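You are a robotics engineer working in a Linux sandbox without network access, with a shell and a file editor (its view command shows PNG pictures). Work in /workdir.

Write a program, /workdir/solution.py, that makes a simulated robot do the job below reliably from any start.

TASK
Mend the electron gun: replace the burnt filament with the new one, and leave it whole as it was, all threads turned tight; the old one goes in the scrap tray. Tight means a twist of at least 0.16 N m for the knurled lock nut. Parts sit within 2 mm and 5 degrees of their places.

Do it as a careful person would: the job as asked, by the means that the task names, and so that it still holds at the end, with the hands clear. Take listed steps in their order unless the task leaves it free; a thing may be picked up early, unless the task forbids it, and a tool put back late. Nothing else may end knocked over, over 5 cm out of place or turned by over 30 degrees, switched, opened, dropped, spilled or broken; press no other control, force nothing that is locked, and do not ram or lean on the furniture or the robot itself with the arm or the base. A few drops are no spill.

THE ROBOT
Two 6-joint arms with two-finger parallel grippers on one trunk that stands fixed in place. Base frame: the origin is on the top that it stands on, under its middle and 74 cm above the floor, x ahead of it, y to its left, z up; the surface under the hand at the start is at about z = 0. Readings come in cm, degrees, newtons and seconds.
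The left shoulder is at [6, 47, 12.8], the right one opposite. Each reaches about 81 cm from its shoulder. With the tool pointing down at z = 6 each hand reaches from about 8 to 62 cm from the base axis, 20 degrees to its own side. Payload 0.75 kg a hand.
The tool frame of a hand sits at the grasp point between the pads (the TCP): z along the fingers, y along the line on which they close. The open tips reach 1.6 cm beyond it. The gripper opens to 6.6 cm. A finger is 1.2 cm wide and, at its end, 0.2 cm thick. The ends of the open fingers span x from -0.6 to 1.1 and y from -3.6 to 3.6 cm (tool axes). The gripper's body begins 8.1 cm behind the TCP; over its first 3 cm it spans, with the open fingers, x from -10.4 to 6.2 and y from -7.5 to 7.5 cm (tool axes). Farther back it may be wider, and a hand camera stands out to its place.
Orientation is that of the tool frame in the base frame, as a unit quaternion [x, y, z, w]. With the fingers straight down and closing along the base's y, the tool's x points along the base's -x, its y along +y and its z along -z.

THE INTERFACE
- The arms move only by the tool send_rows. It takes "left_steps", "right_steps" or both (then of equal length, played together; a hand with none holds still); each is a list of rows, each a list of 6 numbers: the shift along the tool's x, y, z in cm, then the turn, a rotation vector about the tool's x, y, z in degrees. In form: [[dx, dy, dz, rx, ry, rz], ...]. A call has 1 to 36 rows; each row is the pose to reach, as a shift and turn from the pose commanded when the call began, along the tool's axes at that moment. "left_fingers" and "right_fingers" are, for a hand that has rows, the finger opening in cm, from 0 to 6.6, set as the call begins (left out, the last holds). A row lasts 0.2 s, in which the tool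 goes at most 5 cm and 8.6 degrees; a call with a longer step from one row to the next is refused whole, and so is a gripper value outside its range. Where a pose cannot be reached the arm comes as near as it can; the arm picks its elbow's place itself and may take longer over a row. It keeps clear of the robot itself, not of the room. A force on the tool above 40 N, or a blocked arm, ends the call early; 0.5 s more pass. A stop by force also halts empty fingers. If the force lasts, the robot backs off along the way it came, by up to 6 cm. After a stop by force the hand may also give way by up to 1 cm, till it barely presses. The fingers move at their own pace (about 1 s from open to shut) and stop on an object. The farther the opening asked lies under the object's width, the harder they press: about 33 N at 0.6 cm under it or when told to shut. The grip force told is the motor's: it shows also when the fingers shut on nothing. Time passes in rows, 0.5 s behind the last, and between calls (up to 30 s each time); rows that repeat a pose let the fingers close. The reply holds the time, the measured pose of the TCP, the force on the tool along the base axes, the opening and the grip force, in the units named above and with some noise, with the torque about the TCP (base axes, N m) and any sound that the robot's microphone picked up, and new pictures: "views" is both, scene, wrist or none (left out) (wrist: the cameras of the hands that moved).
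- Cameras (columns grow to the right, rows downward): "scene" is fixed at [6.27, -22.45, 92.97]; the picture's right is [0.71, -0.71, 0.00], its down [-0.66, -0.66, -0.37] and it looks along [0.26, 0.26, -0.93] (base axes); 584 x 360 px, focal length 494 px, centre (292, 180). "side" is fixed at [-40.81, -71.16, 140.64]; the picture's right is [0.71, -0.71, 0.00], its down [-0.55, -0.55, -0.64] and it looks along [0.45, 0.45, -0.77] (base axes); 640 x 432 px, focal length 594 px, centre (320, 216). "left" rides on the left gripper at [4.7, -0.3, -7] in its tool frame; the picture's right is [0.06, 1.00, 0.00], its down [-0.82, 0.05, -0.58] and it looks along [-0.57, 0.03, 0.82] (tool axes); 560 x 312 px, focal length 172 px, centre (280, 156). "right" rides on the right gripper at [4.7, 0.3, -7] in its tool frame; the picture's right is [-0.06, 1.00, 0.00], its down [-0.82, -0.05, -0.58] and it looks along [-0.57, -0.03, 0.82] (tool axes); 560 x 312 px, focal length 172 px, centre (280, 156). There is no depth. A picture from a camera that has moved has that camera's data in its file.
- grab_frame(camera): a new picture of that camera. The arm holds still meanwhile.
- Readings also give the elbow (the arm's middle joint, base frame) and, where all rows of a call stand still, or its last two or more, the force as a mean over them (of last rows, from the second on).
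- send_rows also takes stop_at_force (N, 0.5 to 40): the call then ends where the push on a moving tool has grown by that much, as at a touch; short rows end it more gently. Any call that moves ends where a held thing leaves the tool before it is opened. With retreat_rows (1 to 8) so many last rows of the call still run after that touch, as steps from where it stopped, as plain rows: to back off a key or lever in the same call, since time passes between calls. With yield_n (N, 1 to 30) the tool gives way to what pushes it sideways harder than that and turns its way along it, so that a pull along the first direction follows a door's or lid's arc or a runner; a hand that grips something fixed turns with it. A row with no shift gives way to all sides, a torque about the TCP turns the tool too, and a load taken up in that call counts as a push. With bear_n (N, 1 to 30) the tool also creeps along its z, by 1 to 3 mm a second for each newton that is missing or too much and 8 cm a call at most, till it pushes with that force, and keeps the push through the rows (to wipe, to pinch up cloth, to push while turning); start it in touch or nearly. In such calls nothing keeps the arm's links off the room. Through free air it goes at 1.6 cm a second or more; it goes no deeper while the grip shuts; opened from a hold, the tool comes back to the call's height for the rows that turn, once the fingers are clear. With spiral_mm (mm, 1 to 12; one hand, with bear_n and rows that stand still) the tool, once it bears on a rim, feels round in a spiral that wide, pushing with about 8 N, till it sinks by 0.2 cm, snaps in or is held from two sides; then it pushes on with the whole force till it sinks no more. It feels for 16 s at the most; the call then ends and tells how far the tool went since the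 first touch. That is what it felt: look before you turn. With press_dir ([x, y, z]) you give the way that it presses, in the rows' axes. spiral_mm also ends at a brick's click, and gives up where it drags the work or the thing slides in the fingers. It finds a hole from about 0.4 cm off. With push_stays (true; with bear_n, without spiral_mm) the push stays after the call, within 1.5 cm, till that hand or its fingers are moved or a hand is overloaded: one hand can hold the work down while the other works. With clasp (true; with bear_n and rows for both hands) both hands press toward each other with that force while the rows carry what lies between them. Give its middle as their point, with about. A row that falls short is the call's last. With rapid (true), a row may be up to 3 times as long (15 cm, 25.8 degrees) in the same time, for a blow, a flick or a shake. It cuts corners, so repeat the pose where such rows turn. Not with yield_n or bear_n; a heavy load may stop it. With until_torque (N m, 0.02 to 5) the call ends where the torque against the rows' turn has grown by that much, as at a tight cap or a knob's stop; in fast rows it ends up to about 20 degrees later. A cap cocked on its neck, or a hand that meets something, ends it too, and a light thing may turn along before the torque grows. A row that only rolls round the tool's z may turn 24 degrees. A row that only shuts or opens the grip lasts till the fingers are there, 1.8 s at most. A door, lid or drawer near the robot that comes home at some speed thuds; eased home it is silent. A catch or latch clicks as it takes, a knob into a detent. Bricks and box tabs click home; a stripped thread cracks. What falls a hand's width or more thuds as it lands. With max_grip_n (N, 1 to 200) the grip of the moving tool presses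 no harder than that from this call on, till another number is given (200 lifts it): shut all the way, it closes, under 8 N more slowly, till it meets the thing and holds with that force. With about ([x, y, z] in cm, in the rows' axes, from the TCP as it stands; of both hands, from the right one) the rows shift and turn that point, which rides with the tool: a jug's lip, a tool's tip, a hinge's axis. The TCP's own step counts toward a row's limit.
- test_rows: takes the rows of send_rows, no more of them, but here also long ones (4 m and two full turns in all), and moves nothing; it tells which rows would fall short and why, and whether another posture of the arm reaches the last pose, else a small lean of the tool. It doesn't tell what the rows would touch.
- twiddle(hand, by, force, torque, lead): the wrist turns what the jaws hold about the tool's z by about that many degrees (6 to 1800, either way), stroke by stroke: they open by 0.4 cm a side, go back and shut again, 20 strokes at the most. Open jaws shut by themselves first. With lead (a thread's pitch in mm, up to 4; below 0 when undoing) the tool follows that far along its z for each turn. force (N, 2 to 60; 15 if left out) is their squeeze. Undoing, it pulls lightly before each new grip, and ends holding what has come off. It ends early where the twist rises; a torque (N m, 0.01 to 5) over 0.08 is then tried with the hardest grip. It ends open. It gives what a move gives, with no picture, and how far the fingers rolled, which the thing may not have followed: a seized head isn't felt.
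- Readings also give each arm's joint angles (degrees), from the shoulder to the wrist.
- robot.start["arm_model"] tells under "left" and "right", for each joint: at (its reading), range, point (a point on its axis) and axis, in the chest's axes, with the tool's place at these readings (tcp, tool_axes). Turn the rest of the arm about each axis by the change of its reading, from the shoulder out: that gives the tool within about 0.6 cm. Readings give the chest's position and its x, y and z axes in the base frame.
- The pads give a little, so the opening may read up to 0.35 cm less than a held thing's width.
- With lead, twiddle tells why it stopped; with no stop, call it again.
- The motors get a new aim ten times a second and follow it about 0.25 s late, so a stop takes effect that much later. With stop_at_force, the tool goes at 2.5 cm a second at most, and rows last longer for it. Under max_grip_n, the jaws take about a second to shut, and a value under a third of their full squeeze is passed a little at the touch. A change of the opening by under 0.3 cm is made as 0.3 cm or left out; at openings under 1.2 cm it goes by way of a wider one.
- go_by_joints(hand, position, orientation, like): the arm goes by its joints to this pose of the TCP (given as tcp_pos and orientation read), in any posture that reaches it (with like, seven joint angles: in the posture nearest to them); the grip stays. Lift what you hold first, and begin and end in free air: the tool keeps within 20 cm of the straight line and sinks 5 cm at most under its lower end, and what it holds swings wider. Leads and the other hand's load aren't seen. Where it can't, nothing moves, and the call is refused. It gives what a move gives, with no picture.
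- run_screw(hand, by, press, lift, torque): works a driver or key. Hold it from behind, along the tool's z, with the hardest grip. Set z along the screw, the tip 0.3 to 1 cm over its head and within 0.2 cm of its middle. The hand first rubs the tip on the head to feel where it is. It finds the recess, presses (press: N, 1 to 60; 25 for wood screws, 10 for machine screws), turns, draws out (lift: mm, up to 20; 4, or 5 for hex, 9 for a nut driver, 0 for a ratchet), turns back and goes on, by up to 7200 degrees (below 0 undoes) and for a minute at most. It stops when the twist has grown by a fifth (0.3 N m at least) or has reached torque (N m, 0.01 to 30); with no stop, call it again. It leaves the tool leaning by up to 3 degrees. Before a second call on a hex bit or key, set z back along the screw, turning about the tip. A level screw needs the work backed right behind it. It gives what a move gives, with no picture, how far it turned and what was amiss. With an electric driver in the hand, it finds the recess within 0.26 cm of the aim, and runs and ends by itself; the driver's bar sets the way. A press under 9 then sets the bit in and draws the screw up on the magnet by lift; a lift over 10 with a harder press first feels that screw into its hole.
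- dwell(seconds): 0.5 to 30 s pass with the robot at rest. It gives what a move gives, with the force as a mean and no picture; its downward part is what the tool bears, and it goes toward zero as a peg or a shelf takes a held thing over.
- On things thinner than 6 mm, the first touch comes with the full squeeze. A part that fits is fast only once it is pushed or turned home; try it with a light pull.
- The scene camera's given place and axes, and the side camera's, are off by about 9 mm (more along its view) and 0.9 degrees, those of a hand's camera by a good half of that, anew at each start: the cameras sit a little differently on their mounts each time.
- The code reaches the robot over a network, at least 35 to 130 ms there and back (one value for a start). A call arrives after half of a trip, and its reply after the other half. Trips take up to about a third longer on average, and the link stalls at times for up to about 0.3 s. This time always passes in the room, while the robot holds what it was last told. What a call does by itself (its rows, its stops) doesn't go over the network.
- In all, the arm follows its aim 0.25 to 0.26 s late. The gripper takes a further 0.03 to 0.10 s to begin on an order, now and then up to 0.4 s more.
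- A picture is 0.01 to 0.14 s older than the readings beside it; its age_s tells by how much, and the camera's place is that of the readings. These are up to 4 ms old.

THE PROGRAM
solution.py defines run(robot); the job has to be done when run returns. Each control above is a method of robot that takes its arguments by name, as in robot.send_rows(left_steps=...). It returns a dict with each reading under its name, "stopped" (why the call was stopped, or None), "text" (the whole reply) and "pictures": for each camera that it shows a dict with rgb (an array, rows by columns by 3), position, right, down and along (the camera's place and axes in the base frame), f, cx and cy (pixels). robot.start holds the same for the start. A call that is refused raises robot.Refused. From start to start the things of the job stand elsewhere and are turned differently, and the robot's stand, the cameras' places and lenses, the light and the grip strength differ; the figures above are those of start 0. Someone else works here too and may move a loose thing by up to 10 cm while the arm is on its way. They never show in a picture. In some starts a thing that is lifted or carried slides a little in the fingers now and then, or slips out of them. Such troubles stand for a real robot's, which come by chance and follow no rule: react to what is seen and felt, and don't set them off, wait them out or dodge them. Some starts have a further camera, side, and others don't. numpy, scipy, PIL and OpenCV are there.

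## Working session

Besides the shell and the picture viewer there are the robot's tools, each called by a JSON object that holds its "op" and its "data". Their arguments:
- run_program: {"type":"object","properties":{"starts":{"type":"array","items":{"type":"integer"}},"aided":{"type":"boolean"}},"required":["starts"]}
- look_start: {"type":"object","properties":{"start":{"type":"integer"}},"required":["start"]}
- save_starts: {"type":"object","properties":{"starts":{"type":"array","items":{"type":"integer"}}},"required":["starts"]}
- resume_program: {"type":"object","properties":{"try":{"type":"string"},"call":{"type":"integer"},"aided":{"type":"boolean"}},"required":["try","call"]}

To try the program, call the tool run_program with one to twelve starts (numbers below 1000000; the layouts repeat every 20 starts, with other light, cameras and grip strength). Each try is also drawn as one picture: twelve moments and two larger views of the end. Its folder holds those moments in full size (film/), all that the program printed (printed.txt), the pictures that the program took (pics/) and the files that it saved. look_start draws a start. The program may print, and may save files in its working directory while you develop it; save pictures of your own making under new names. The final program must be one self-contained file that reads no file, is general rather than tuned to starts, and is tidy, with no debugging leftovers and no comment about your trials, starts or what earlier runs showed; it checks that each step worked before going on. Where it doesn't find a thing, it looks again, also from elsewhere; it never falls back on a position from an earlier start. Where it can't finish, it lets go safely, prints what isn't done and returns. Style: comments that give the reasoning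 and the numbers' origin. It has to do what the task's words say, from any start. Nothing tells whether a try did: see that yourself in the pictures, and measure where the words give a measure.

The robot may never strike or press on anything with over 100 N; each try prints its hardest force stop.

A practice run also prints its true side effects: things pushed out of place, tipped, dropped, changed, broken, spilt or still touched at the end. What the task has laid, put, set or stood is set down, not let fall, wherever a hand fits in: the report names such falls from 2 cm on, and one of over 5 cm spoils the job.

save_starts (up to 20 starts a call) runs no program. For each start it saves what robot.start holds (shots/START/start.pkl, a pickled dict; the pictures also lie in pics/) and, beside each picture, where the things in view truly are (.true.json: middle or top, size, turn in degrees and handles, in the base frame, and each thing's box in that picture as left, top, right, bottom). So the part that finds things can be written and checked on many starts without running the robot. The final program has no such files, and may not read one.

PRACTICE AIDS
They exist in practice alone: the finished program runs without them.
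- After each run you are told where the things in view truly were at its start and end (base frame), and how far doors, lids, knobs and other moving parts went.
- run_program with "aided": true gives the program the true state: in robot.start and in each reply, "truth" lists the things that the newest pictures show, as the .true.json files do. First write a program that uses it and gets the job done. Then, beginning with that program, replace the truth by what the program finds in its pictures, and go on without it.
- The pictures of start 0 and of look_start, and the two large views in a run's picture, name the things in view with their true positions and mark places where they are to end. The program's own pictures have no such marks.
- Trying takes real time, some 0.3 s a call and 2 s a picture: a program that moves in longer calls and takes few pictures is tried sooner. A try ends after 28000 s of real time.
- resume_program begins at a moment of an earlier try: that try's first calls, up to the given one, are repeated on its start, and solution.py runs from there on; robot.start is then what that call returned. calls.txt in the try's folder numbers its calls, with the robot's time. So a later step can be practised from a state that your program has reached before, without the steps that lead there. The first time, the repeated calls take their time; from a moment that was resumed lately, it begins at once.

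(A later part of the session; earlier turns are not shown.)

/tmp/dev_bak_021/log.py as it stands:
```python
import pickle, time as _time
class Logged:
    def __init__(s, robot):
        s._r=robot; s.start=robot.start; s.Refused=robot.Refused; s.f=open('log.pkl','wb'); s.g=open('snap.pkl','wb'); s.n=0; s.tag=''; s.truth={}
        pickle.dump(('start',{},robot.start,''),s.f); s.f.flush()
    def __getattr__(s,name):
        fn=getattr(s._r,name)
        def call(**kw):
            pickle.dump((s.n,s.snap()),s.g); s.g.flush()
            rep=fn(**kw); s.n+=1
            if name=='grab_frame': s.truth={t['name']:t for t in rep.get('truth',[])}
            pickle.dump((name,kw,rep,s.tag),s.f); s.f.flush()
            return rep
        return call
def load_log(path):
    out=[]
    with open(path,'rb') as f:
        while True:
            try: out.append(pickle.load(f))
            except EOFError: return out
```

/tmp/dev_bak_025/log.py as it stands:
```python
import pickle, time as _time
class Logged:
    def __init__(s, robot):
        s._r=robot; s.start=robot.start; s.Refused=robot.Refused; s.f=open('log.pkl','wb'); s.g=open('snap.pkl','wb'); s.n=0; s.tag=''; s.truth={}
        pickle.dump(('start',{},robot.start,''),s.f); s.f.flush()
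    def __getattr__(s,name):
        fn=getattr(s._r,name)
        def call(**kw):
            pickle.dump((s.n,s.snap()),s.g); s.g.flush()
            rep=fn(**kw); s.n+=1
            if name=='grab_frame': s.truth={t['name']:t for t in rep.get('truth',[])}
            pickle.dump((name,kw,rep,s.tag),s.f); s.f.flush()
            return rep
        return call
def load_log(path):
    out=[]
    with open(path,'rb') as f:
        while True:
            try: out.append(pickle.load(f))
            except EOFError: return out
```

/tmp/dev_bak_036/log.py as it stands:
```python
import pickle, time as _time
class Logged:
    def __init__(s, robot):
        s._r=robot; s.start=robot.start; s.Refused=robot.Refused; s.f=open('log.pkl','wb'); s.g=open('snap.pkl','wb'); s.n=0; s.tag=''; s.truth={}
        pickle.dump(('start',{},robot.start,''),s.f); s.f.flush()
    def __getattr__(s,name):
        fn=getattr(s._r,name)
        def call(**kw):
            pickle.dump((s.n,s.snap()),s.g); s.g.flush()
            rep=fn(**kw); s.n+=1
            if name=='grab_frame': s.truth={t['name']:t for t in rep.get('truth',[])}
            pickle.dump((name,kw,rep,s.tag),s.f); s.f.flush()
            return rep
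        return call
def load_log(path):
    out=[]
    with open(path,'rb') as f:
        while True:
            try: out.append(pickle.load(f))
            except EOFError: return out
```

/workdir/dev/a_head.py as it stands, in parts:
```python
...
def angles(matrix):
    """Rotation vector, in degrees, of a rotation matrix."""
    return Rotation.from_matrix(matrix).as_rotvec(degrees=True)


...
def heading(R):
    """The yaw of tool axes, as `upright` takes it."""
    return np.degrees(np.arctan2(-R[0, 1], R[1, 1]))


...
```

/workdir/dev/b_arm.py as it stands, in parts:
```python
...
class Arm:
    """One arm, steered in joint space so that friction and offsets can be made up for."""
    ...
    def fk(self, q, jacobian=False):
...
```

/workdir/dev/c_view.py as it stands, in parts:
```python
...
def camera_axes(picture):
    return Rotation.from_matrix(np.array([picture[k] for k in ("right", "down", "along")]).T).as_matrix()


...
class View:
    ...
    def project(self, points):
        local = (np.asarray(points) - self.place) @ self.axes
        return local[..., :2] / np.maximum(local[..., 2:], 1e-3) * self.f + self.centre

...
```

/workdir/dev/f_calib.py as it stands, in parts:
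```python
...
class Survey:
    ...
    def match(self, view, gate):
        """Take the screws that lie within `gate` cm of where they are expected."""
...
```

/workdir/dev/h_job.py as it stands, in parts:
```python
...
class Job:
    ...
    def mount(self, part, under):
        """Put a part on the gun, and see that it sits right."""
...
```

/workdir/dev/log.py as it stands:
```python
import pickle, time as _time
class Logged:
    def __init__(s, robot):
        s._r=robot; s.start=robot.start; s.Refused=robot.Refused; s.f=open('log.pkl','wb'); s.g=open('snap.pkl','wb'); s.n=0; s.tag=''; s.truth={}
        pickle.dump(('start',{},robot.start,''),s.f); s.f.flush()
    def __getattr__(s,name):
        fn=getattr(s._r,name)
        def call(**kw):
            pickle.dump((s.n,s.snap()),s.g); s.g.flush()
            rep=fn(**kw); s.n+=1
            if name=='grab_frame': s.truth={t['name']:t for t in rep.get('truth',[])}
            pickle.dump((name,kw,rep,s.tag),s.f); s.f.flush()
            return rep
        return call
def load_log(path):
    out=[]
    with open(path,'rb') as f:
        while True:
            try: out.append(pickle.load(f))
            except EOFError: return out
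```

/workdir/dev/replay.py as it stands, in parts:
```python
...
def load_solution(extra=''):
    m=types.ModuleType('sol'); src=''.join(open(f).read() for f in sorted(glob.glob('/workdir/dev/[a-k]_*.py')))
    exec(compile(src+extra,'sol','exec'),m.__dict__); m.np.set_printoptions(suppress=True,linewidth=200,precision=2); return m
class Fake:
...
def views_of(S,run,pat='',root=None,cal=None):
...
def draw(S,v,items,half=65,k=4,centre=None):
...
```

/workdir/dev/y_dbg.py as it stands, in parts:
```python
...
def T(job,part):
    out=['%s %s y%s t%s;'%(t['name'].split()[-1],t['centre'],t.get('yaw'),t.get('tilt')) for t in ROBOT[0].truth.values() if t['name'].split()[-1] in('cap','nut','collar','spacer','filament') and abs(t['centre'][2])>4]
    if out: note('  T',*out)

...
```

```bash
cd /workdir && cat > /tmp/an37b.py <<'E'
import sys; sys.path.insert(0,'/workdir/dev')
import replay,numpy as np,pickle
from log import load_log
from scipy.spatial.transform import Rotation as Ro
S=replay.load_solution()
for s in (0,):
    run=f'037_start{s}'; log=load_log(f'runs/{run}/log.pkl'); st=log[0][2]
    A=S.Arm(replay.Fake(st),'right'); k=0
    print(st['arm_model']['right']); print({k:v for k,v in st['pictures']['right'].items() if k!='rgb'}); print(st['right_tcp_pos'],A.mount[0])
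    for n,kw,rep,t in log[1:]:
        if n=='send_rows': prev=rep
        if n=='grab_frame' and kw['camera']=='right' and k<14:
            pic=rep['pictures']['right']; k+=1
            if k==1: print(list(rep.keys()),rep['text'][:300],{k:v for k,v in pic.items() if k!='rgb'})
            p,R=A.fk(np.array(prev['right_joint angles'])[A.JOINTS]); Rc=S.camera_axes(pic)@A.mount[1].T; pc=pic['position']-Rc@A.mount[0]; t=np.array(prev['right_tcp_pos'])
            Rq=Ro.from_quat(prev['right_orientation']).as_matrix()
            print('hd %4.0f'%S.heading(R),'fk-read',10*(p-t),'cam-read',10*(pc-t),'rot fk',S.angles(R@Rq.T),'cam',S.angles(Rc@Rq.T),'mount',Rq.T@(pic['position']-t))
E
python3 /tmp/an37b.py
```

```text
{'at': [52.6, 20.89, 0.0, 57.08, 0.12, 103.23, 52.06], 'range': [[-175.0, 175.0], [-104.0, 70.0], [0.0, 0.0], [2.0, 178.0], [-175.0, 175.0], [-105.0, 126.0], [-175.0, 175.0]], 'point': [[6.0, -47.0, -4.8], [6.0, -47.0, 0.0], [6.0, -47.0, 0.0], [15.88, -34.08, 25.91], [27.76, -18.54, 30.08], [33.7, -10.77, 32.16], [33.55, -10.93, 21.69]], 'axis': [[0.0, 0.0, 1.0], [-0.7944, 0.6073, 0.0], [0.0, 0.0, 0.0], [-0.7944, 0.6073, 0.0], [0.594, 0.777, 0.2084], [-0.7947, 0.607, 0.002], [-0.0143, -0.0155, -0.9998]], 'slides': [False, False, False, False, False, False, False], 'tcp': [33.42, -11.08, 12.19], 'tool_axes': [[-0.9999, -0.0091, 0.0137], [-0.0093, 0.9998, -0.0153], [-0.0135, -0.0155, -0.9998]]}
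{'position': array([ 28.76, -10.79,  32.04]), 'right': array([ 0.05,  1.  , -0.02]), 'down': array([ 0.83, -0.03,  0.56]), 'along': array([ 0.56, -0.04, -0.83]), 'f': 172.3, 'cx': 280.0, 'cy': 156.0, 'age_s': 0.022}
[33.42, -11.09, 24.99] [ 4.75  0.23 -7.  ]
['stopped', 'text', 'taken', 'truth', 'pictures'] taken {'position': array([15.75,  0.21, 25.57]), 'right': array([ 0.06,  1.  , -0.01]), 'down': array([ 0.81, -0.04,  0.58]), 'along': array([ 0.58, -0.05, -0.81]), 'f': 172.3, 'cx': 280.0, 'cy': 156.0, 'age_s': 0.047}
hd   -0 fk-read [-0.09 -0.1  -0.06] cam-read [-0.05  0.13 -0.2 ] rot fk [-0.05  0.04  0.03] cam [0.   0.03 0.06] mount [ 4.75  0.23 -6.98]
hd    0 fk-read [-0.51  0.05 -0.25] cam-read [-0.16 -0.15 -0.17] rot fk [-0.1  -0.03  0.03] cam [-0.08 -0.04 -0.03] mount [ 4.77  0.22 -6.98]
hd   60 fk-read [ 0.19  0.06 -0.34] cam-read [-0.48  0.16  0.04] rot fk [-0.07  0.09  0.  ] cam [0.03 0.12 0.  ] mount [ 4.76  0.26 -7.01]
hd  125 fk-read [0.06 0.08 0.11] cam-read [-0.88 -0.39 -0.22] rot fk [-0.01  0.05  0.09] cam [0.08 0.13 0.06] mount [ 4.75  0.31 -6.97]
hd   30 fk-read [-0.1   0.08  0.04] cam-read [-0.24 -0.06  0.08] rot fk [-0.01 -0.02  0.1 ] cam [ 0.02 -0.06  0.1 ] mount [ 4.79  0.22 -7.  ]
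hd  -85 fk-read [ 0.08  0.18 -0.32] cam-read [ 0.25 -0.82 -0.01] rot fk [-0.05 -0.04 -0.11] cam [-0.09  0.01 -0.05] mount [ 4.68  0.25 -6.99]
hd   -0 fk-read [ 0.27 -0.4  -0.41] cam-read [ 0.19  0.   -0.12] rot fk [-0.08 -0.06  0.07] cam [ 0.01 -0.06  0.04] mount [ 4.74  0.22 -6.99]
hd   -0 fk-read [0.01 0.4  0.11] cam-read [0.11 0.06 0.23] rot fk [-0.02  0.11  0.02] cam [-0.06  0.09 -0.  ] mount [ 4.73  0.24 -7.03]
hd   -0 fk-read [-0.    0.22  0.24] cam-read [ 0.05  0.01 -0.09] rot fk [ 0.05 -0.08  0.01] cam [ 0.05 -0.02 -0.  ] mount [ 4.75  0.22 -6.99]
hd   -1 fk-read [-0.31 -0.21 -0.39] cam-read [-0.16  0.09 -0.32] rot fk [ 0.01  0.01 -0.01] cam [ 0.03  0.   -0.04] mount [ 4.77  0.23 -6.97]
hd   -0 fk-read [ 0.05  0.19 -0.13] cam-read [0.08 0.12 0.27] rot fk [-0.04  0.05  0.07] cam [0.   0.03 0.  ] mount [ 4.74  0.24 -7.03]
hd   -0 fk-read [ 0.27 -0.09  0.24] cam-read [ 0.1  -0.18  0.12] rot fk [-0.03 -0.09  0.12] cam [-0.01 -0.01  0.11] mount [ 4.74  0.2  -7.01]
hd    0 fk-read [-0.2  -0.06 -0.2 ] cam-read [0.06 0.29 0.05] rot fk [-0.06  0.04  0.1 ] cam [0.01 0.06 0.04] mount [ 4.74  0.25 -7.01]
hd    0 fk-read [ 0.33 -0.37 -0.21] cam-read [-0.16 -0.35 -0.3 ] rot fk [ 0.02 -0.01  0.05] cam [ 0.07 -0.    0.09] mount [ 4.77  0.17 -6.97]
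```

```bash
cd /workdir
for s in 5 8 16 0 2 13 9; do echo "-- $s"; grep -E "HITCH|==" runs/026_start$s/notes.txt | cut -c1-110 | awk '/==/{h=$0;next}{if(h)print h;h="";print}' | head -14; done
```

```text
-- 5
-- 8
305: == fit the new filament
326: HITCH the right arm cannot reach [24.3  8.  11.6]
327: HITCH the right arm cannot reach [24.3  8.  11.6]
328: HITCH the right arm cannot reach [24.3  8.  11.6]
329: HITCH the right arm cannot reach [24.3  8.  11.6]
330: HITCH the right arm cannot reach [24.3  8.  11.6]
330: HITCH the right arm cannot reach [24.3  8.  11.6]
-- 16
-- 0
410: == fit the grid cap
569: HITCH the part left the right hand
604: HITCH the right arm was stopped: out of reach
606: HITCH the right arm was stopped: out of reach
608: HITCH the right arm was stopped: out of reach
610: HITCH the right arm was stopped: out of reach
612: HITCH the right arm was stopped: out of reach
-- 2
-- 13
350: == fit the centring collar
376: HITCH the centring collar was not found
411: HITCH the centring collar was not found
446: HITCH the centring collar was not found
-- 9
306: == fit the new filament
542: HITCH the new filament does not go into its place
748: HITCH the new filament does not go into its place
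1082: == fit the dust cap
1332: HITCH the dust cap does not go into its place
```

```bash
cd /workdir && for s in 5 16 2; do echo "-- $s"; cat runs/026_start$s/printed.txt | cut -c1-200 | head -8; tail -3 runs/026_start$s/notes.txt | cut -c1-160; done; echo; sed -n '/== fit the new/,/HITCH/p' runs/026_start8/notes.txt | cut -c1-170 | head -20; echo; grep -E "lowered|hold|target" runs/026_start9/notes.txt | sed -n '8,34p' | cut -c1-130
```

```text
-- 5
Hitch: the right arm cannot reach [27.8  5.2 17. ].
Traceback (most recent call last):
  File "solution.py", line 1492, in run
    job.scene()  #D
708:        1.89/-0.11/0.0 1.88/0.03/0.4 1.80/0.10/2.8 1.50/-0.04/-0.9 1.22/-0.18/-2.8 1.23/-0.01/2.3 1.15/0.05/4.9 1.15/0.20/5.3 0.66/-0.14/-3.1 0.64/-0.01/2.0
715: on gun? dust cap [0.03 0.03 -0.09] 0.00 -0.04 0.78 True [(0, np.float64(0.78)), (0, np.float64(0.75)), (0, np.float64(0.73)), (0, np.float64(0.72)), (1, np
715:   T filament [23.0, 4.5, 7.9] y-95.0 t0; collar [23.0, 4.5, 8.0] y-98.0 t0; spacer [23.1, 4.4, 8.7] y-106.0 t0; cap [23.0, 4.5, 8.5] y-110.0 t0; cap [23.1,
-- 16
Hitch: the right arm cannot reach [26.7  4.6 17. ].
Traceback (most recent call last):
  File "solution.py", line 1492, in run
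    job.scene()  #D
677:        1.81/-0.02/-0.5 1.80/0.12/-0.4 1.70/0.17/3.1 1.55/0.17/2.5 1.33/0.09/-0.7 1.27/0.19/0.5 1.24/0.31/4.0 0.98/0.20/-1.5 0.86/0.23/0.1 0.48/0.00/-3.4 0.
685: on gun? dust cap [0.00 -0.02 -0.18] 0.00 0.03 0.82 True [(0, np.float64(0.82)), (0, np.float64(0.81)), (0, np.float64(0.8)), (0, np.float64(0.8)), (1, np.f
685:   T filament [23.0, 4.5, 7.9] y85.0 t0; collar [23.0, 4.5, 8.0] y-100.0 t0; spacer [23.0, 4.5, 8.7] y-108.0 t0; cap [23.0, 4.5, 8.5] y-113.0 t0; cap [23.0,
-- 2
The gun is mended.
611:        1.80/0.02/0.2 1.78/0.14/0.9 1.61/0.13/2.6 1.42/0.09/0.8 1.10/-0.08/-0.6 1.10/0.06/0.4 0.94/0.06/1.8 0.83/0.09/0.9 0.54/-0.05/-0.4 0.50/0.06/1.5 0.21
618: on gun? dust cap [0.02 -0.02 -0.04] 0.00 -0.07 0.95 True [(0, np.float64(0.95)), (0, np.float64(0.95)), (0, np.float64(0.95)), (0, np.float64(0.95)), (0, n
618:   T filament [18.0, -0.5, 7.9] y90.0 t0; collar [18.1, -0.5, 8.0] y-85.0 t0; spacer [18.1, -0.5, 8.7] y-89.0 t0; cap [18.0, -0.5, 8.5] y-91.0 t0; cap [18.0

305: == fit the new filament
315: examined new filament [25.31 -5.20] [25.38 -5.56 0.74] 0.00 17.12 0.84 True [(0, np.float64(0.84)), (0, np.float64(0.83)), (0, np.float64(0.82)), (0, np.float64(0.82
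318: pre new filament [-0.01 0.01 -0.00] 15.64 0.90 yaw 0
324: gripped new filament miss [-0.03 -0.06 0.05] w 2.45 in hand [-0.02 -0.07 1.70] [0.09 -0.42 -16.06] 0.32 0.93
326: HITCH the right arm cannot reach [24.3  8.  11.6]

349: lowered new filament off [0.00 0.00] miss [0.11 -0.01] 8 True [0.20 0.02 0.71] yaw 0
352: hold [0.21 0.04 1.62] [-25.19 25.42 -88.14] 0.20 0.85
352: target [-0.02 0.01 -0.01] 90.44 0.98
367: lowered new filament off [-0.03 0.00] miss [-0.01 0.02] 2 True [0.04 -0.06 0.36] yaw -0
370: hold [0.20 0.04 1.63] [-24.96 25.41 -88.64] 0.12 0.88
370: target [-0.03 -0.03 -0.01] 90.22 0.93
388: lowered new filament off [-0.03 -0.03] miss [0.04 0.00] 4 True [0.07 -0.01 0.34] yaw -1
391: hold [0.20 0.04 1.63] [-24.85 25.19 -88.45] 0.05 0.90
391: target [-0.04 0.01 -0.02] 90.36 0.96
409: lowered new filament off [-0.05 0.03] miss [-0.03 -0.02] 3 True [0.08 -0.08 0.33] yaw -0
412: hold [0.21 0.05 1.63] [-24.95 24.77 -87.38] -0.05 0.93
412: target [-0.02 0.03 -0.01] 90.32 0.92
428: lowered new filament off [0.03 0.10] miss [0.02 -0.01] 1 True [0.03 -0.12 0.31] yaw 0
431: hold [0.20 0.06 1.63] [-24.86 24.58 -87.22] -0.06 0.84
431: target [-0.01 0.03 -0.02] 90.33 0.96
454: lowered new filament off [0.00 -0.10] miss [-0.05 0.10] 8 True [0.04 0.09 0.32] yaw 1
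457: hold [0.20 0.05 1.63] [-24.74 24.52 -87.41] -0.07 0.79
457: target [-0.03 0.02 -0.02] 90.45 0.96
474: lowered new filament off [0.03 -0.12] miss [-0.00 0.01] 1 True [0.02 0.08 0.31] yaw 0
477: hold [0.20 0.06 1.63] [-24.71 24.42 -87.30] -0.12 0.82
477: target [-0.03 0.01 -0.01] 90.33 0.97
498: lowered new filament off [-0.05 0.12] miss [0.07 -0.02] 8 True [0.10 -0.08 0.61] yaw 1
501: hold [0.21 0.05 1.63] [-24.60 24.42 -87.58] -0.17 0.85
501: target [-0.05 -0.00 -0.03] 90.28 0.86
517: lowered new filament off [-0.10 -0.10] miss [0.00 -0.01] 2 True [0.17 0.05 0.31] yaw 0
520: hold [0.21 0.05 1.63] [-24.65 24.53 -87.72] -0.11 0.92
522: hold [0.21 0.05 1.62] [-24.75 24.62 -87.70] -0.06 0.89
```

```bash
cd /workdir && sed -n '/== fit the dust/,/HITCH/p' runs/026_start9/notes.txt | cut -c1-190 | head -24; echo; sed -n '/== fit the grid/,/HITCH/p' runs/026_start0/notes.txt | cut -c1-200 | grep -vE "hold" | head -40
```

```text
1082: == fit the dust cap
1090: examined dust cap [21.31 -13.09] [21.24 -13.02 0.29] 0.00 0.13 0.83 True [(0, np.float64(0.83)), (0, np.float64(0.83)), (0, np.float64(0.83)), (0, np.float64(0.81)), (2, np.float64(0.9
1092: pre dust cap [-0.09 0.02 -0.00] 0.13 0.90 yaw 0
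1098: gripped dust cap miss [-0.08 0.06 0.12] w 4.59 in hand [-0.15 -0.02 1.97] [0.16 -0.56 -0.45] -1.68 0.93
1103: hold [-0.15 -0.02 1.98] [0.15 -0.48 -0.45] -1.74 0.94
1103: target [-0.04 -0.01 -0.01] 90.41 0.90
1127: lowered dust cap off [0.00 0.00] miss [-0.16 0.10] 8 True [-0.19 0.22 0.26] yaw 0
1127:        1.77/0.04/1.9 1.68/0.10/2.2 1.52/0.09/1.1 1.24/-0.04/1.5 0.91/-0.21/-0.5 0.78/-0.20/-1.0 0.62/-0.21/-0.9 0.61/-0.07/1.7 0.43/-0.10/-0.3 0.35/-0.03/1.6 0.28/0.05/1.6 0.28/0.20/3.
1130: hold [-0.19 -0.03 1.98] [0.13 -1.11 -0.45] -1.69 0.95
1130: target [-0.05 0.08 -0.01] 90.41 0.94
1150: lowered dust cap off [0.00 0.00] miss [-0.01 0.00] 4 True [-0.01 0.10 0.26] yaw 0
1150:        1.66/-0.16/1.1 1.28/-0.38/-2.4 1.28/-0.23/-1.2 1.22/-0.15/0.4 1.21/-0.01/1.6 1.07/0.01/2.4 0.69/-0.23/-0.2 0.46/-0.31/-1.4 0.32/-0.29/0.9 0.28/-0.19/2.0 0.27/-0.04/0.8 0.27/0.11
1153: hold [-0.21 -0.02 1.98] [0.11 -1.69 -0.45] -1.67 0.94
1153: target [0.00 0.06 -0.01] 90.41 0.98
1172: lowered dust cap off [0.03 -0.03] miss [-0.03 -0.01] 3 True [-0.10 0.07 0.27] yaw 0
1172:        1.71/-0.11/1.0 1.55/-0.11/2.4 1.52/0.00/3.1 1.37/0.00/0.7 1.28/0.06/3.6 0.86/-0.20/-1.2 0.71/-0.20/1.4 0.67/-0.10/1.7 0.59/-0.03/3.3 0.30/-0.16/2.0 0.26/-0.06/5.2 0.26/0.09/4.1 
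1175: hold [-0.23 -0.02 1.98] [0.11 -2.14 -0.44] -1.65 0.90
1175: target [0.01 -0.05 -0.01] 90.41 0.92
1198: lowered dust cap off [0.05 0.05] miss [-0.01 -0.04] 6 True [-0.04 0.07 0.27] yaw 0
1198:        1.76/-0.07/0.1 1.71/0.03/0.9 1.51/-0.02/0.3 1.24/-0.14/-0.9 1.23/0.00/0.5 1.19/0.11/2.8 1.00/0.07/-0.2 0.85/0.07/2.2 0.64/0.01/1.4 0.29/-0.19/-1.3 0.29/-0.04/1.4 0.28/0.10/1.5 0
1201: hold [-0.26 -0.02 1.98] [0.04 -2.71 -0.44] -1.61 0.95
1201: target [0.02 0.01 -0.01] 90.41 0.98
1219: lowered dust cap off [0.03 0.08] miss [-0.00 0.01] 2 True [-0.15 0.09 0.26] yaw 0
1219:        1.78/-0.01/1.8 1.61/-0.03/2.9 1.46/-0.03/1.1 1.03/-0.31/-1.1 1.02/-0.17/0.5 1.03/-0.01/3.3 0.70/-0.20/0.0 0.45/-0.29/-0.6 0.44/-0.15/1.2 0.43/-0.01/2.4 0.37/0.07/1.8 0.28/0.13/5

410: == fit the grid cap
418: examined grid cap [13.56 -13.48] [13.68 -13.49 -0.03] 0.00 0.07 0.88 True [(0, np.float64(0.88)), (0, np.float64(0.88)), (0, np.float64(0.88)), (0, np.float64(0.87)), (1, np.float64(0.88))]
420: pre grid cap [-0.00 -0.02 -0.00] 0.07 0.89 yaw 0
425: gripped grid cap miss [-0.02 0.04 0.02] w 3.91 in hand [-0.04 -0.05 2.34] [0.14 0.01 -0.16] 0.00 0.85
430: target [0.02 -0.06 0.02] 90.44 0.93
454: lowered grid cap off [0.00 0.00] miss [-0.01 -0.01] 5 True [0.05 -0.03 0.56] yaw 0
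454:        2.46/0.08/1.7 2.44/0.21/1.6 2.02/-0.06/-2.3 1.93/0.00/0.1 1.91/0.13/1.5 1.58/-0.04/0.0 1.57/0.10/1.1 1.44/0.12/1.4 1.28/0.11/0.6 1.06/0.04/-2.0 0.90/0.02/-1.5 0.87/0.14/0.5 0.75/0.18/1.3 0
457: target [-0.03 -0.01 0.00] 90.44 0.21
467: lowered grid cap off [0.00 0.00] miss [-0.01 0.01] 3 True [0.15 0.07 2.47] yaw 0
467:        2.52/0.10/1.4 2.52/0.26/1.5 2.48/0.37/0.8 2.48/0.51/2.1 2.47/0.65/4.7
470: target [-0.06 0.05 0.00] 90.44 0.29
481: lowered grid cap off [0.05 -0.03] miss [-0.01 0.02] 4 True [0.16 0.07 2.42] yaw 0
481:        2.51/0.15/0.3 2.48/0.27/4.2 2.45/0.39/1.3 2.44/0.53/3.1 2.42/0.66/4.6
484: target [-0.03 0.02 0.00] 90.44 0.23
494: lowered grid cap off [-0.08 -0.05] miss [0.01 0.00] 3 True [0.25 0.10 2.46] yaw 0
494:        2.58/0.16/-0.3 2.54/0.27/0.1 2.53/0.41/0.6 2.48/0.51/1.4 2.46/0.65/5.1
497: target [-0.01 -0.04 -0.00] 90.44 0.26
507: lowered grid cap off [0.03 0.10] miss [0.02 0.01] 4 True [0.11 0.06 2.48] yaw 0
507:        2.51/0.14/2.0 2.50/0.28/3.0 2.50/0.43/1.1 2.48/0.56/4.0
510: target [-0.04 0.07 0.00] 90.44 0.19
518: lowered grid cap off [0.05 -0.10] miss [-0.02 -0.01] 1 True [0.18 0.16 2.41] yaw 0
518:        2.47/0.13/3.7 2.45/0.25/6.5 2.44/0.39/4.0 2.44/0.54/5.2 2.41/0.67/9.4
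521: target [-0.02 0.02 -0.00] 90.44 0.23
535: lowered grid cap off [-0.10 0.08] miss [0.00 0.00] 8 True [0.04 0.11 2.49] yaw 0
535:        2.49/0.13/-0.5 2.50/0.29/3.0 2.49/0.43/1.9 2.49/0.58/5.3
538: SLID? [-0.06 -0.01 0.00] 0.87 0.89
538: target [0.04 -0.01 -0.00] 90.44 0.25
551: lowered grid cap off [0.12 0.00] miss [0.01 0.01] 6 True [0.18 0.22 2.35] yaw 0
551:        2.46/0.12/0.4 2.44/0.25/1.5 2.40/0.36/3.3 2.38/0.49/3.0 2.35/0.61/1.8
554: target [0.07 0.06 -0.00] 90.44 0.24
564: lowered grid cap off [-0.12 -0.05] miss [-0.01 -0.03] 3 True [0.14 0.11 2.38] yaw 0
564:        2.51/0.13/3.1 2.50/0.27/1.3 2.45/0.38/5.0 2.41/0.48/3.5 2.38/0.61/6.3
567: SLID? [-0.06 0.00 0.00] 0.77 0.84
567: park [13.28 -13.39] 1.00 0.00
569: HITCH the part left the right hand
```

```bash
cd /workdir && python3 - <<'E'
import glob,re,collections,numpy as np
H=collections.defaultdict(list); Sp=collections.defaultdict(list); Z=collections.defaultdict(list)
for f in sorted(glob.glob('runs/02[26]_*/notes.txt')+glob.glob('runs/034_*/notes.txt')):
    last=None; L=open(f).read().split('\n')
    for i,l in enumerate(L):
        m=re.match(r'\d+: target \[.*\] \S+ (\S+)',l)
        if m: last=float(m[1])
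        m=re.match(r'\d+: lowered (.*) off .*\[\S+ \S+ (\S+)\] yaw',l)
        if m: H[m[1]].append(float(m[2])); Sp[m[1]].append(last)
        m=re.match(r'\d+: examined (.*?) \[.*?\] \[\S+ \S+ (\S+)\] (\S+) \S+ (\S+) True',l)
        if m and float(m[3])<1 and float(m[4])>.5: Z[m[1]].append(float(m[2]))
        if 'left the' in l and 'hand' in l: print(f[5:-10],l[:60],'<=',[x[:70] for x in L[max(0,i-1):i]])
for k in H:
    h=np.array(H[k]); print(k,len(h),'ok',(h<.25).sum(),np.percentile(h[h<.25],[5,50,95]).round(2),'others',np.sort(h[h>=.25]).round(1)); print('   support',np.percentile(Sp[k],[0,5,25,50]).round(2),'z',np.sort(Z[k])[[0,1,len(Z[k])//2,-2,-1]])
E
```

```text
022_start2 1166: HITCH the part left the left hand <= ['1164:        1.33/-0.11/0.3 1.27/-0.02/1.5 1.10/-0.04/1.1 1.01/0.02/2.']
022_start4 212: HITCH the part left the right hand <= ['209: gripped grid cap miss [-0.02 0.09 0.05] w 3.92 in hand [0.01 -0.0']
026_start0 569: HITCH the part left the right hand <= ['567: park [13.28 -13.39] 1.00 0.00']
026_start11 246: HITCH the part left the right hand <= ['245: gripped centring collar miss [0.01 0.01 0.11] w 3.35 in hand [-0.']
034_start0 1517: RESULT ended the part left the right hand <= ['1515: gripped lock nut miss [-0.08 0.01 -0.02] w 5.18 in hand [-0.20 -']
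034_start11 536: RESULT ended the part left the right hand <= ['534: gripped grid cap miss [-0.05 0.10 -0.07] w 3.86 in hand [-0.18 0.']
034_start18 1456: HITCH the part left the right hand <= ['1455: gripped grid cap miss [0.01 0.06 -0.04] w 3.80 in hand [-0.10 -0']
034_start18 1476: RESULT ended the part left the right hand <= ['1475: park [8.51 -13.51] 0.98 0.00']
034_start3 1663: HITCH the part left the right hand <= ['1662: gripped lock nut miss [0.01 0.12 0.15] w 5.18 in hand [-0.02 -0.']
034_start4 741: HITCH the part left the right hand <= ['740: gripped lock nut miss [-0.03 0.10 -0.06] w 5.15 in hand [-0.06 -0']
034_start9 1095: RESULT ended the part left the right hand <= ['1094: unscrew 6 [0.14 0.13 8.72] 0.58']
new filament 108 ok 20 [-0.02  0.02  0.12] others [0.3 0.3 0.3 0.3 0.3 0.3 0.3 0.3 0.3 0.3 0.3 0.3 0.3 0.3 0.3 0.3 0.3 0.3
 0.3 0.3 0.3 0.3 0.3 0.4 0.4 0.4 0.4 0.4 0.4 0.4 0.6 0.7 0.7 0.7 0.7 0.7
 0.7 0.8 0.8 0.8 0.8 0.8 0.8 0.8 0.8 0.8 0.8 0.8 0.8 0.8 0.8 0.8 0.9 0.9
 1.  1.  1.  1.  1.  1.  1.  1.  1.  1.  1.  1.1 1.1 1.1 1.1 1.1 1.1 1.1
 1.1 1.1 1.1 1.1 1.1 1.1 1.1 1.1 1.1 1.1 1.1 1.1 1.2 1.2 1.2 1.6]
   support [0.2  0.23 0.66 0.82] z [0.74 0.77 0.85 1.82 1.84]
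centring collar 16 ok 16 [-0.05  0.    0.08] others []
   support [0.13 0.19 0.33 0.4 ] z [-0.11 -0.11 -0.04  0.03  0.06]
grid cap 79 ok 67 [-0.05  0.01  0.06] others [0.6 0.6 1.7 1.7 2.4 2.4 2.4 2.4 2.5 2.5 2.5 2.5]
   support [0.19 0.24 0.67 0.83] z [-0.16 -0.14 -0.05  0.08  0.09]
lock nut 117 ok 92 [-0.11 -0.05  0.03] others [0.3 0.3 0.3 0.3 0.3 0.3 0.3 0.3 0.3 0.4 0.4 0.4 0.4 1.  1.  1.  1.1 1.1
 1.1 1.1 1.1 1.1 1.2 1.2 1.2]
   support [0.28 0.38 0.67 0.75] z [-0.21 -0.21 -0.07  0.04  0.06]
dust cap 26 ok 17 [-0.03  0.07  0.16] others [0.3 0.3 0.3 0.3 0.3 0.3 0.3 0.3 0.3]
   support [0.65 0.69 0.74 0.86] z [-0.07  0.01  0.09  0.18  0.29]
```

```bash
cd /workdir && python3 - <<'E'
import sys,numpy as np,re
sys.path.insert(0,'dev')
from log import load_log
for run in ('018_start3','018_start6','022_start2','022_start4','026_start11','026_start0'):
    L=load_log(f'runs/{run}/log.pkl')
    for i,(n,kw,r,tag) in enumerate(L):
        if n=='send_rows' and (r['stopped'] or 'out of reach' in r['text']) and 'torque' not in (r['stopped'] or ''):
            s='left' if 'left_steps' in kw else 'right'; p=[x for x in L[:i] if x[0]=='send_rows'][-1][2]
            print(run,i,s,len(kw[s+'_steps']),p[s+'_tcp_pos'],'->',r[s+'_tcp_pos'],r[s+'_width'],(r['stopped'] or '')[:60],re.findall('out of reach.*',r['text'])[:1] if i<607 else '',re.findall(r'sound.*',r['text']))
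E
sed -n '/569: HITCH/,$p' runs/026_start0/notes.txt | cut -c1-160 | head -8
```

```text
018_start3 370 right 12 [21.39, -19.89, 1.9] -> [21.37, -19.96, 4.83] 0.0 stopped in row 8 (right hand): the held thing left the tool; [] []
018_start6 552 right 12 [28.26, -13.05, 2.08] -> [28.14, -13.03, 5.55] 0.0 stopped in row 11 (right hand): the held thing left the tool [] []
022_start2 1166 left 7 [18.22, -0.05, 10.93] -> [19.65, 2.12, 11.05] 0.0 stopped in row 4 (left hand): the held thing left the tool;   []
022_start4 212 right 10 [17.72, 0.05, 13.05] -> [26.69, -4.66, 13.64] 0.0 stopped in row 7 (right hand): the held thing left the tool; [] []
026_start11 246 right 12 [23.1, 0.07, 8.96] -> [23.12, 0.1, 11.9] 0.0 stopped in row 11 (right hand): the held thing left the tool [] []
026_start0 569 right 9 [13.72, -13.29, 13.15] -> [13.69, -13.25, 6.8] 0.0 stopped in row 6 (right hand): the held thing left the tool; [] []
026_start0 604 right 9 [-4.91, -12.66, 6.38] -> [-4.75, -9.95, 6.46] 6.6  ["out of reach, approached as far as the arm can: row 4 (row 4: the arm would meet the robot's body; short by 2.1 cm and 0.0 degrees)"] []
026_start0 606 right 21 [-4.75, -9.93, 6.47] -> [-4.75, -9.83, 6.58] 6.6  ["out of reach, approached as far as the arm can: row 2 (row 2: the arm would meet the robot's body; short by 0.5 cm and 0.0 degrees)"] []
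026_start0 608 right 21 [-4.75, -9.8, 6.59] -> [-4.75, -9.78, 6.6] 6.6   []
026_start0 610 right 20 [-4.73, -9.74, 6.62] -> [-4.73, -9.73, 6.63] 6.6   []
026_start0 612 right 20 [-4.73, -9.71, 6.64] -> [-4.73, -9.7, 6.65] 6.6   []
026_start0 614 right 20 [-4.73, -9.69, 6.66] -> [-4.75, -9.68, 6.66] 6.6   []
026_start0 615 right 10 [-4.75, -9.68, 6.66] -> [-4.75, -9.67, 6.66] 6.6   []
569: HITCH the part left the right hand
577: examined grid cap [13.35 -13.29] [15.16 -13.42 0.98] 0.00 0.00 0.03 False [(0, np.float64(0.03)), (0, np.float64(0.02)), (0, np.float64(0.0)), (0, np.float
587: examined grid cap [5.12 -16.19] [6.19 -16.25 0.37] 0.00 0.00 0.31 True [(0, np.float64(0.26)), (0, np.float64(0.23)), (0, np.float64(0.23)), (0, np.float64
604: HITCH the right arm was stopped: out of reach
606: HITCH the right arm was stopped: out of reach
608: HITCH the right arm was stopped: out of reach
610: HITCH the right arm was stopped: out of reach
612: HITCH the right arm was stopped: out of reach
```

View /workdir/runs/026_start0/film.png

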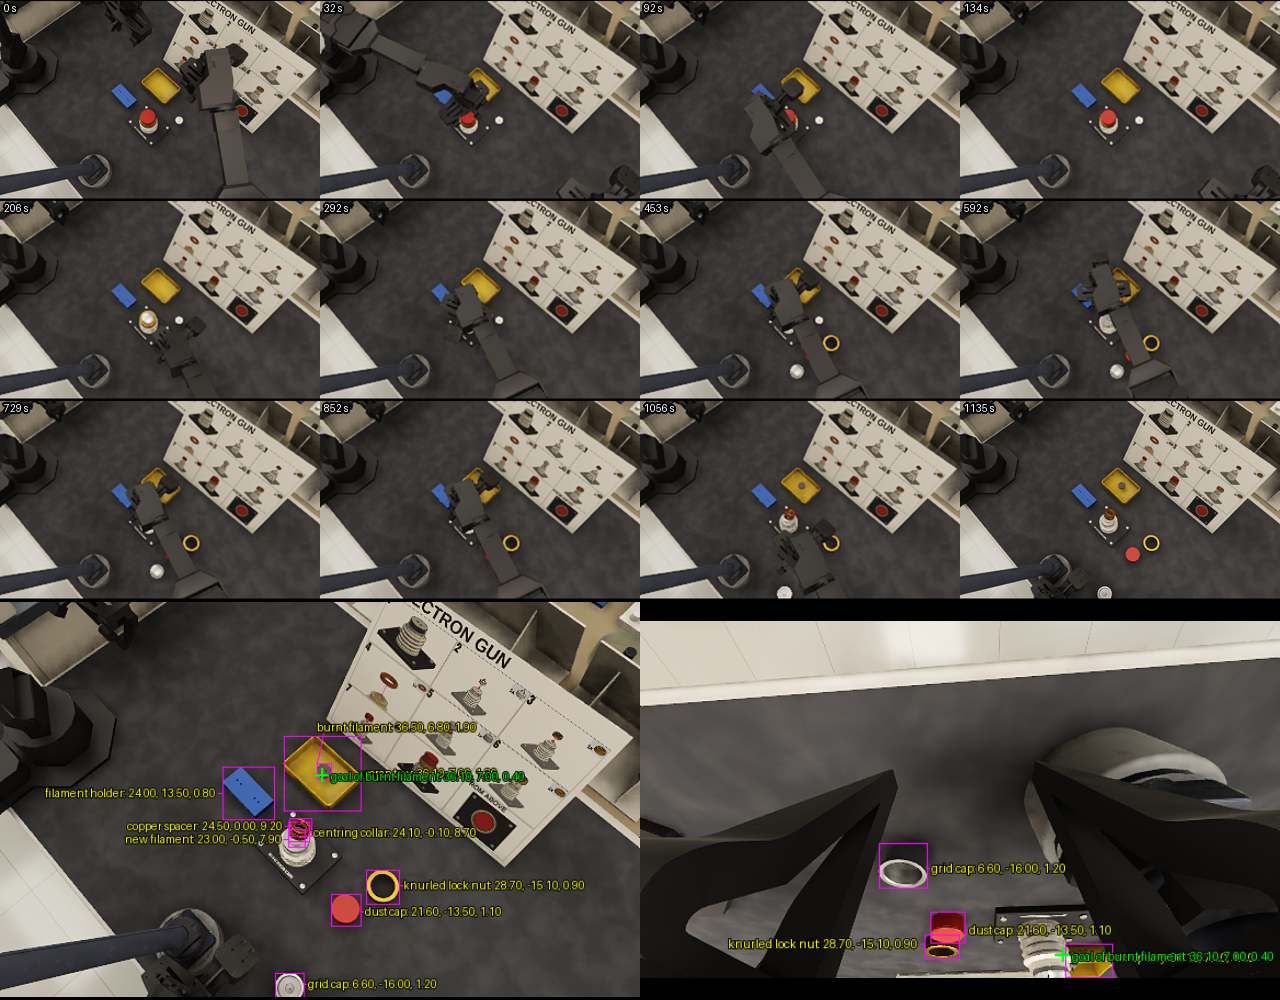

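```bash
cd /workdir && grep -E "examined centring" runs/026_start13/notes.txt | cut -c1-120 | head -5; cat > /tmp/hc.py <<'E'
import sys; sys.path.insert(0,'/workdir/dev')
import replay,numpy as np,pickle,cv2
S=replay.load_solution(); ims=[]
for run in ('026_start13','026_start11','026_start12','026_start6'):
    V=replay.views_of(S,run,'examine centring')[:3]; row=[]
    for v in V:
        t=[t for t in v.truth if t['name']=='centring collar']
        if t: row.append(replay.draw(S,v,[],half=50,k=3,centre=v.project(np.array(t[0]['centre'])+[-0.0,0,0.8])))
    ims.append(np.hstack((row*3)[:3]))
cv2.imwrite('/tmp/a.png',np.vstack([np.hstack(ims[:2]),np.hstack(ims[2:])])[...,::-1])
E
python3 /tmp/hc.py
```

```text
358: examined centring collar [20.86 -20.46] [20.87 -20.46 -0.14] 0.00 -0.12 0.83 False [(0, np.float64(0.83)), (0, np.f
401: examined centring collar [20.91 -20.39] [20.88 -20.45 -0.08] 0.00 -0.07 0.80 False [(0, np.float64(0.8)), (0, np.fl
436: examined centring collar [20.94 -20.43] [20.85 -20.46 -0.05] 0.00 -0.09 0.85 False [(0, np.float64(0.85)), (0, np.f
471: examined centring collar [20.87 -20.42] [20.85 -20.45 -0.04] 0.00 0.00 0.84 True [(0, np.float64(0.84)), (0, np.flo
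```

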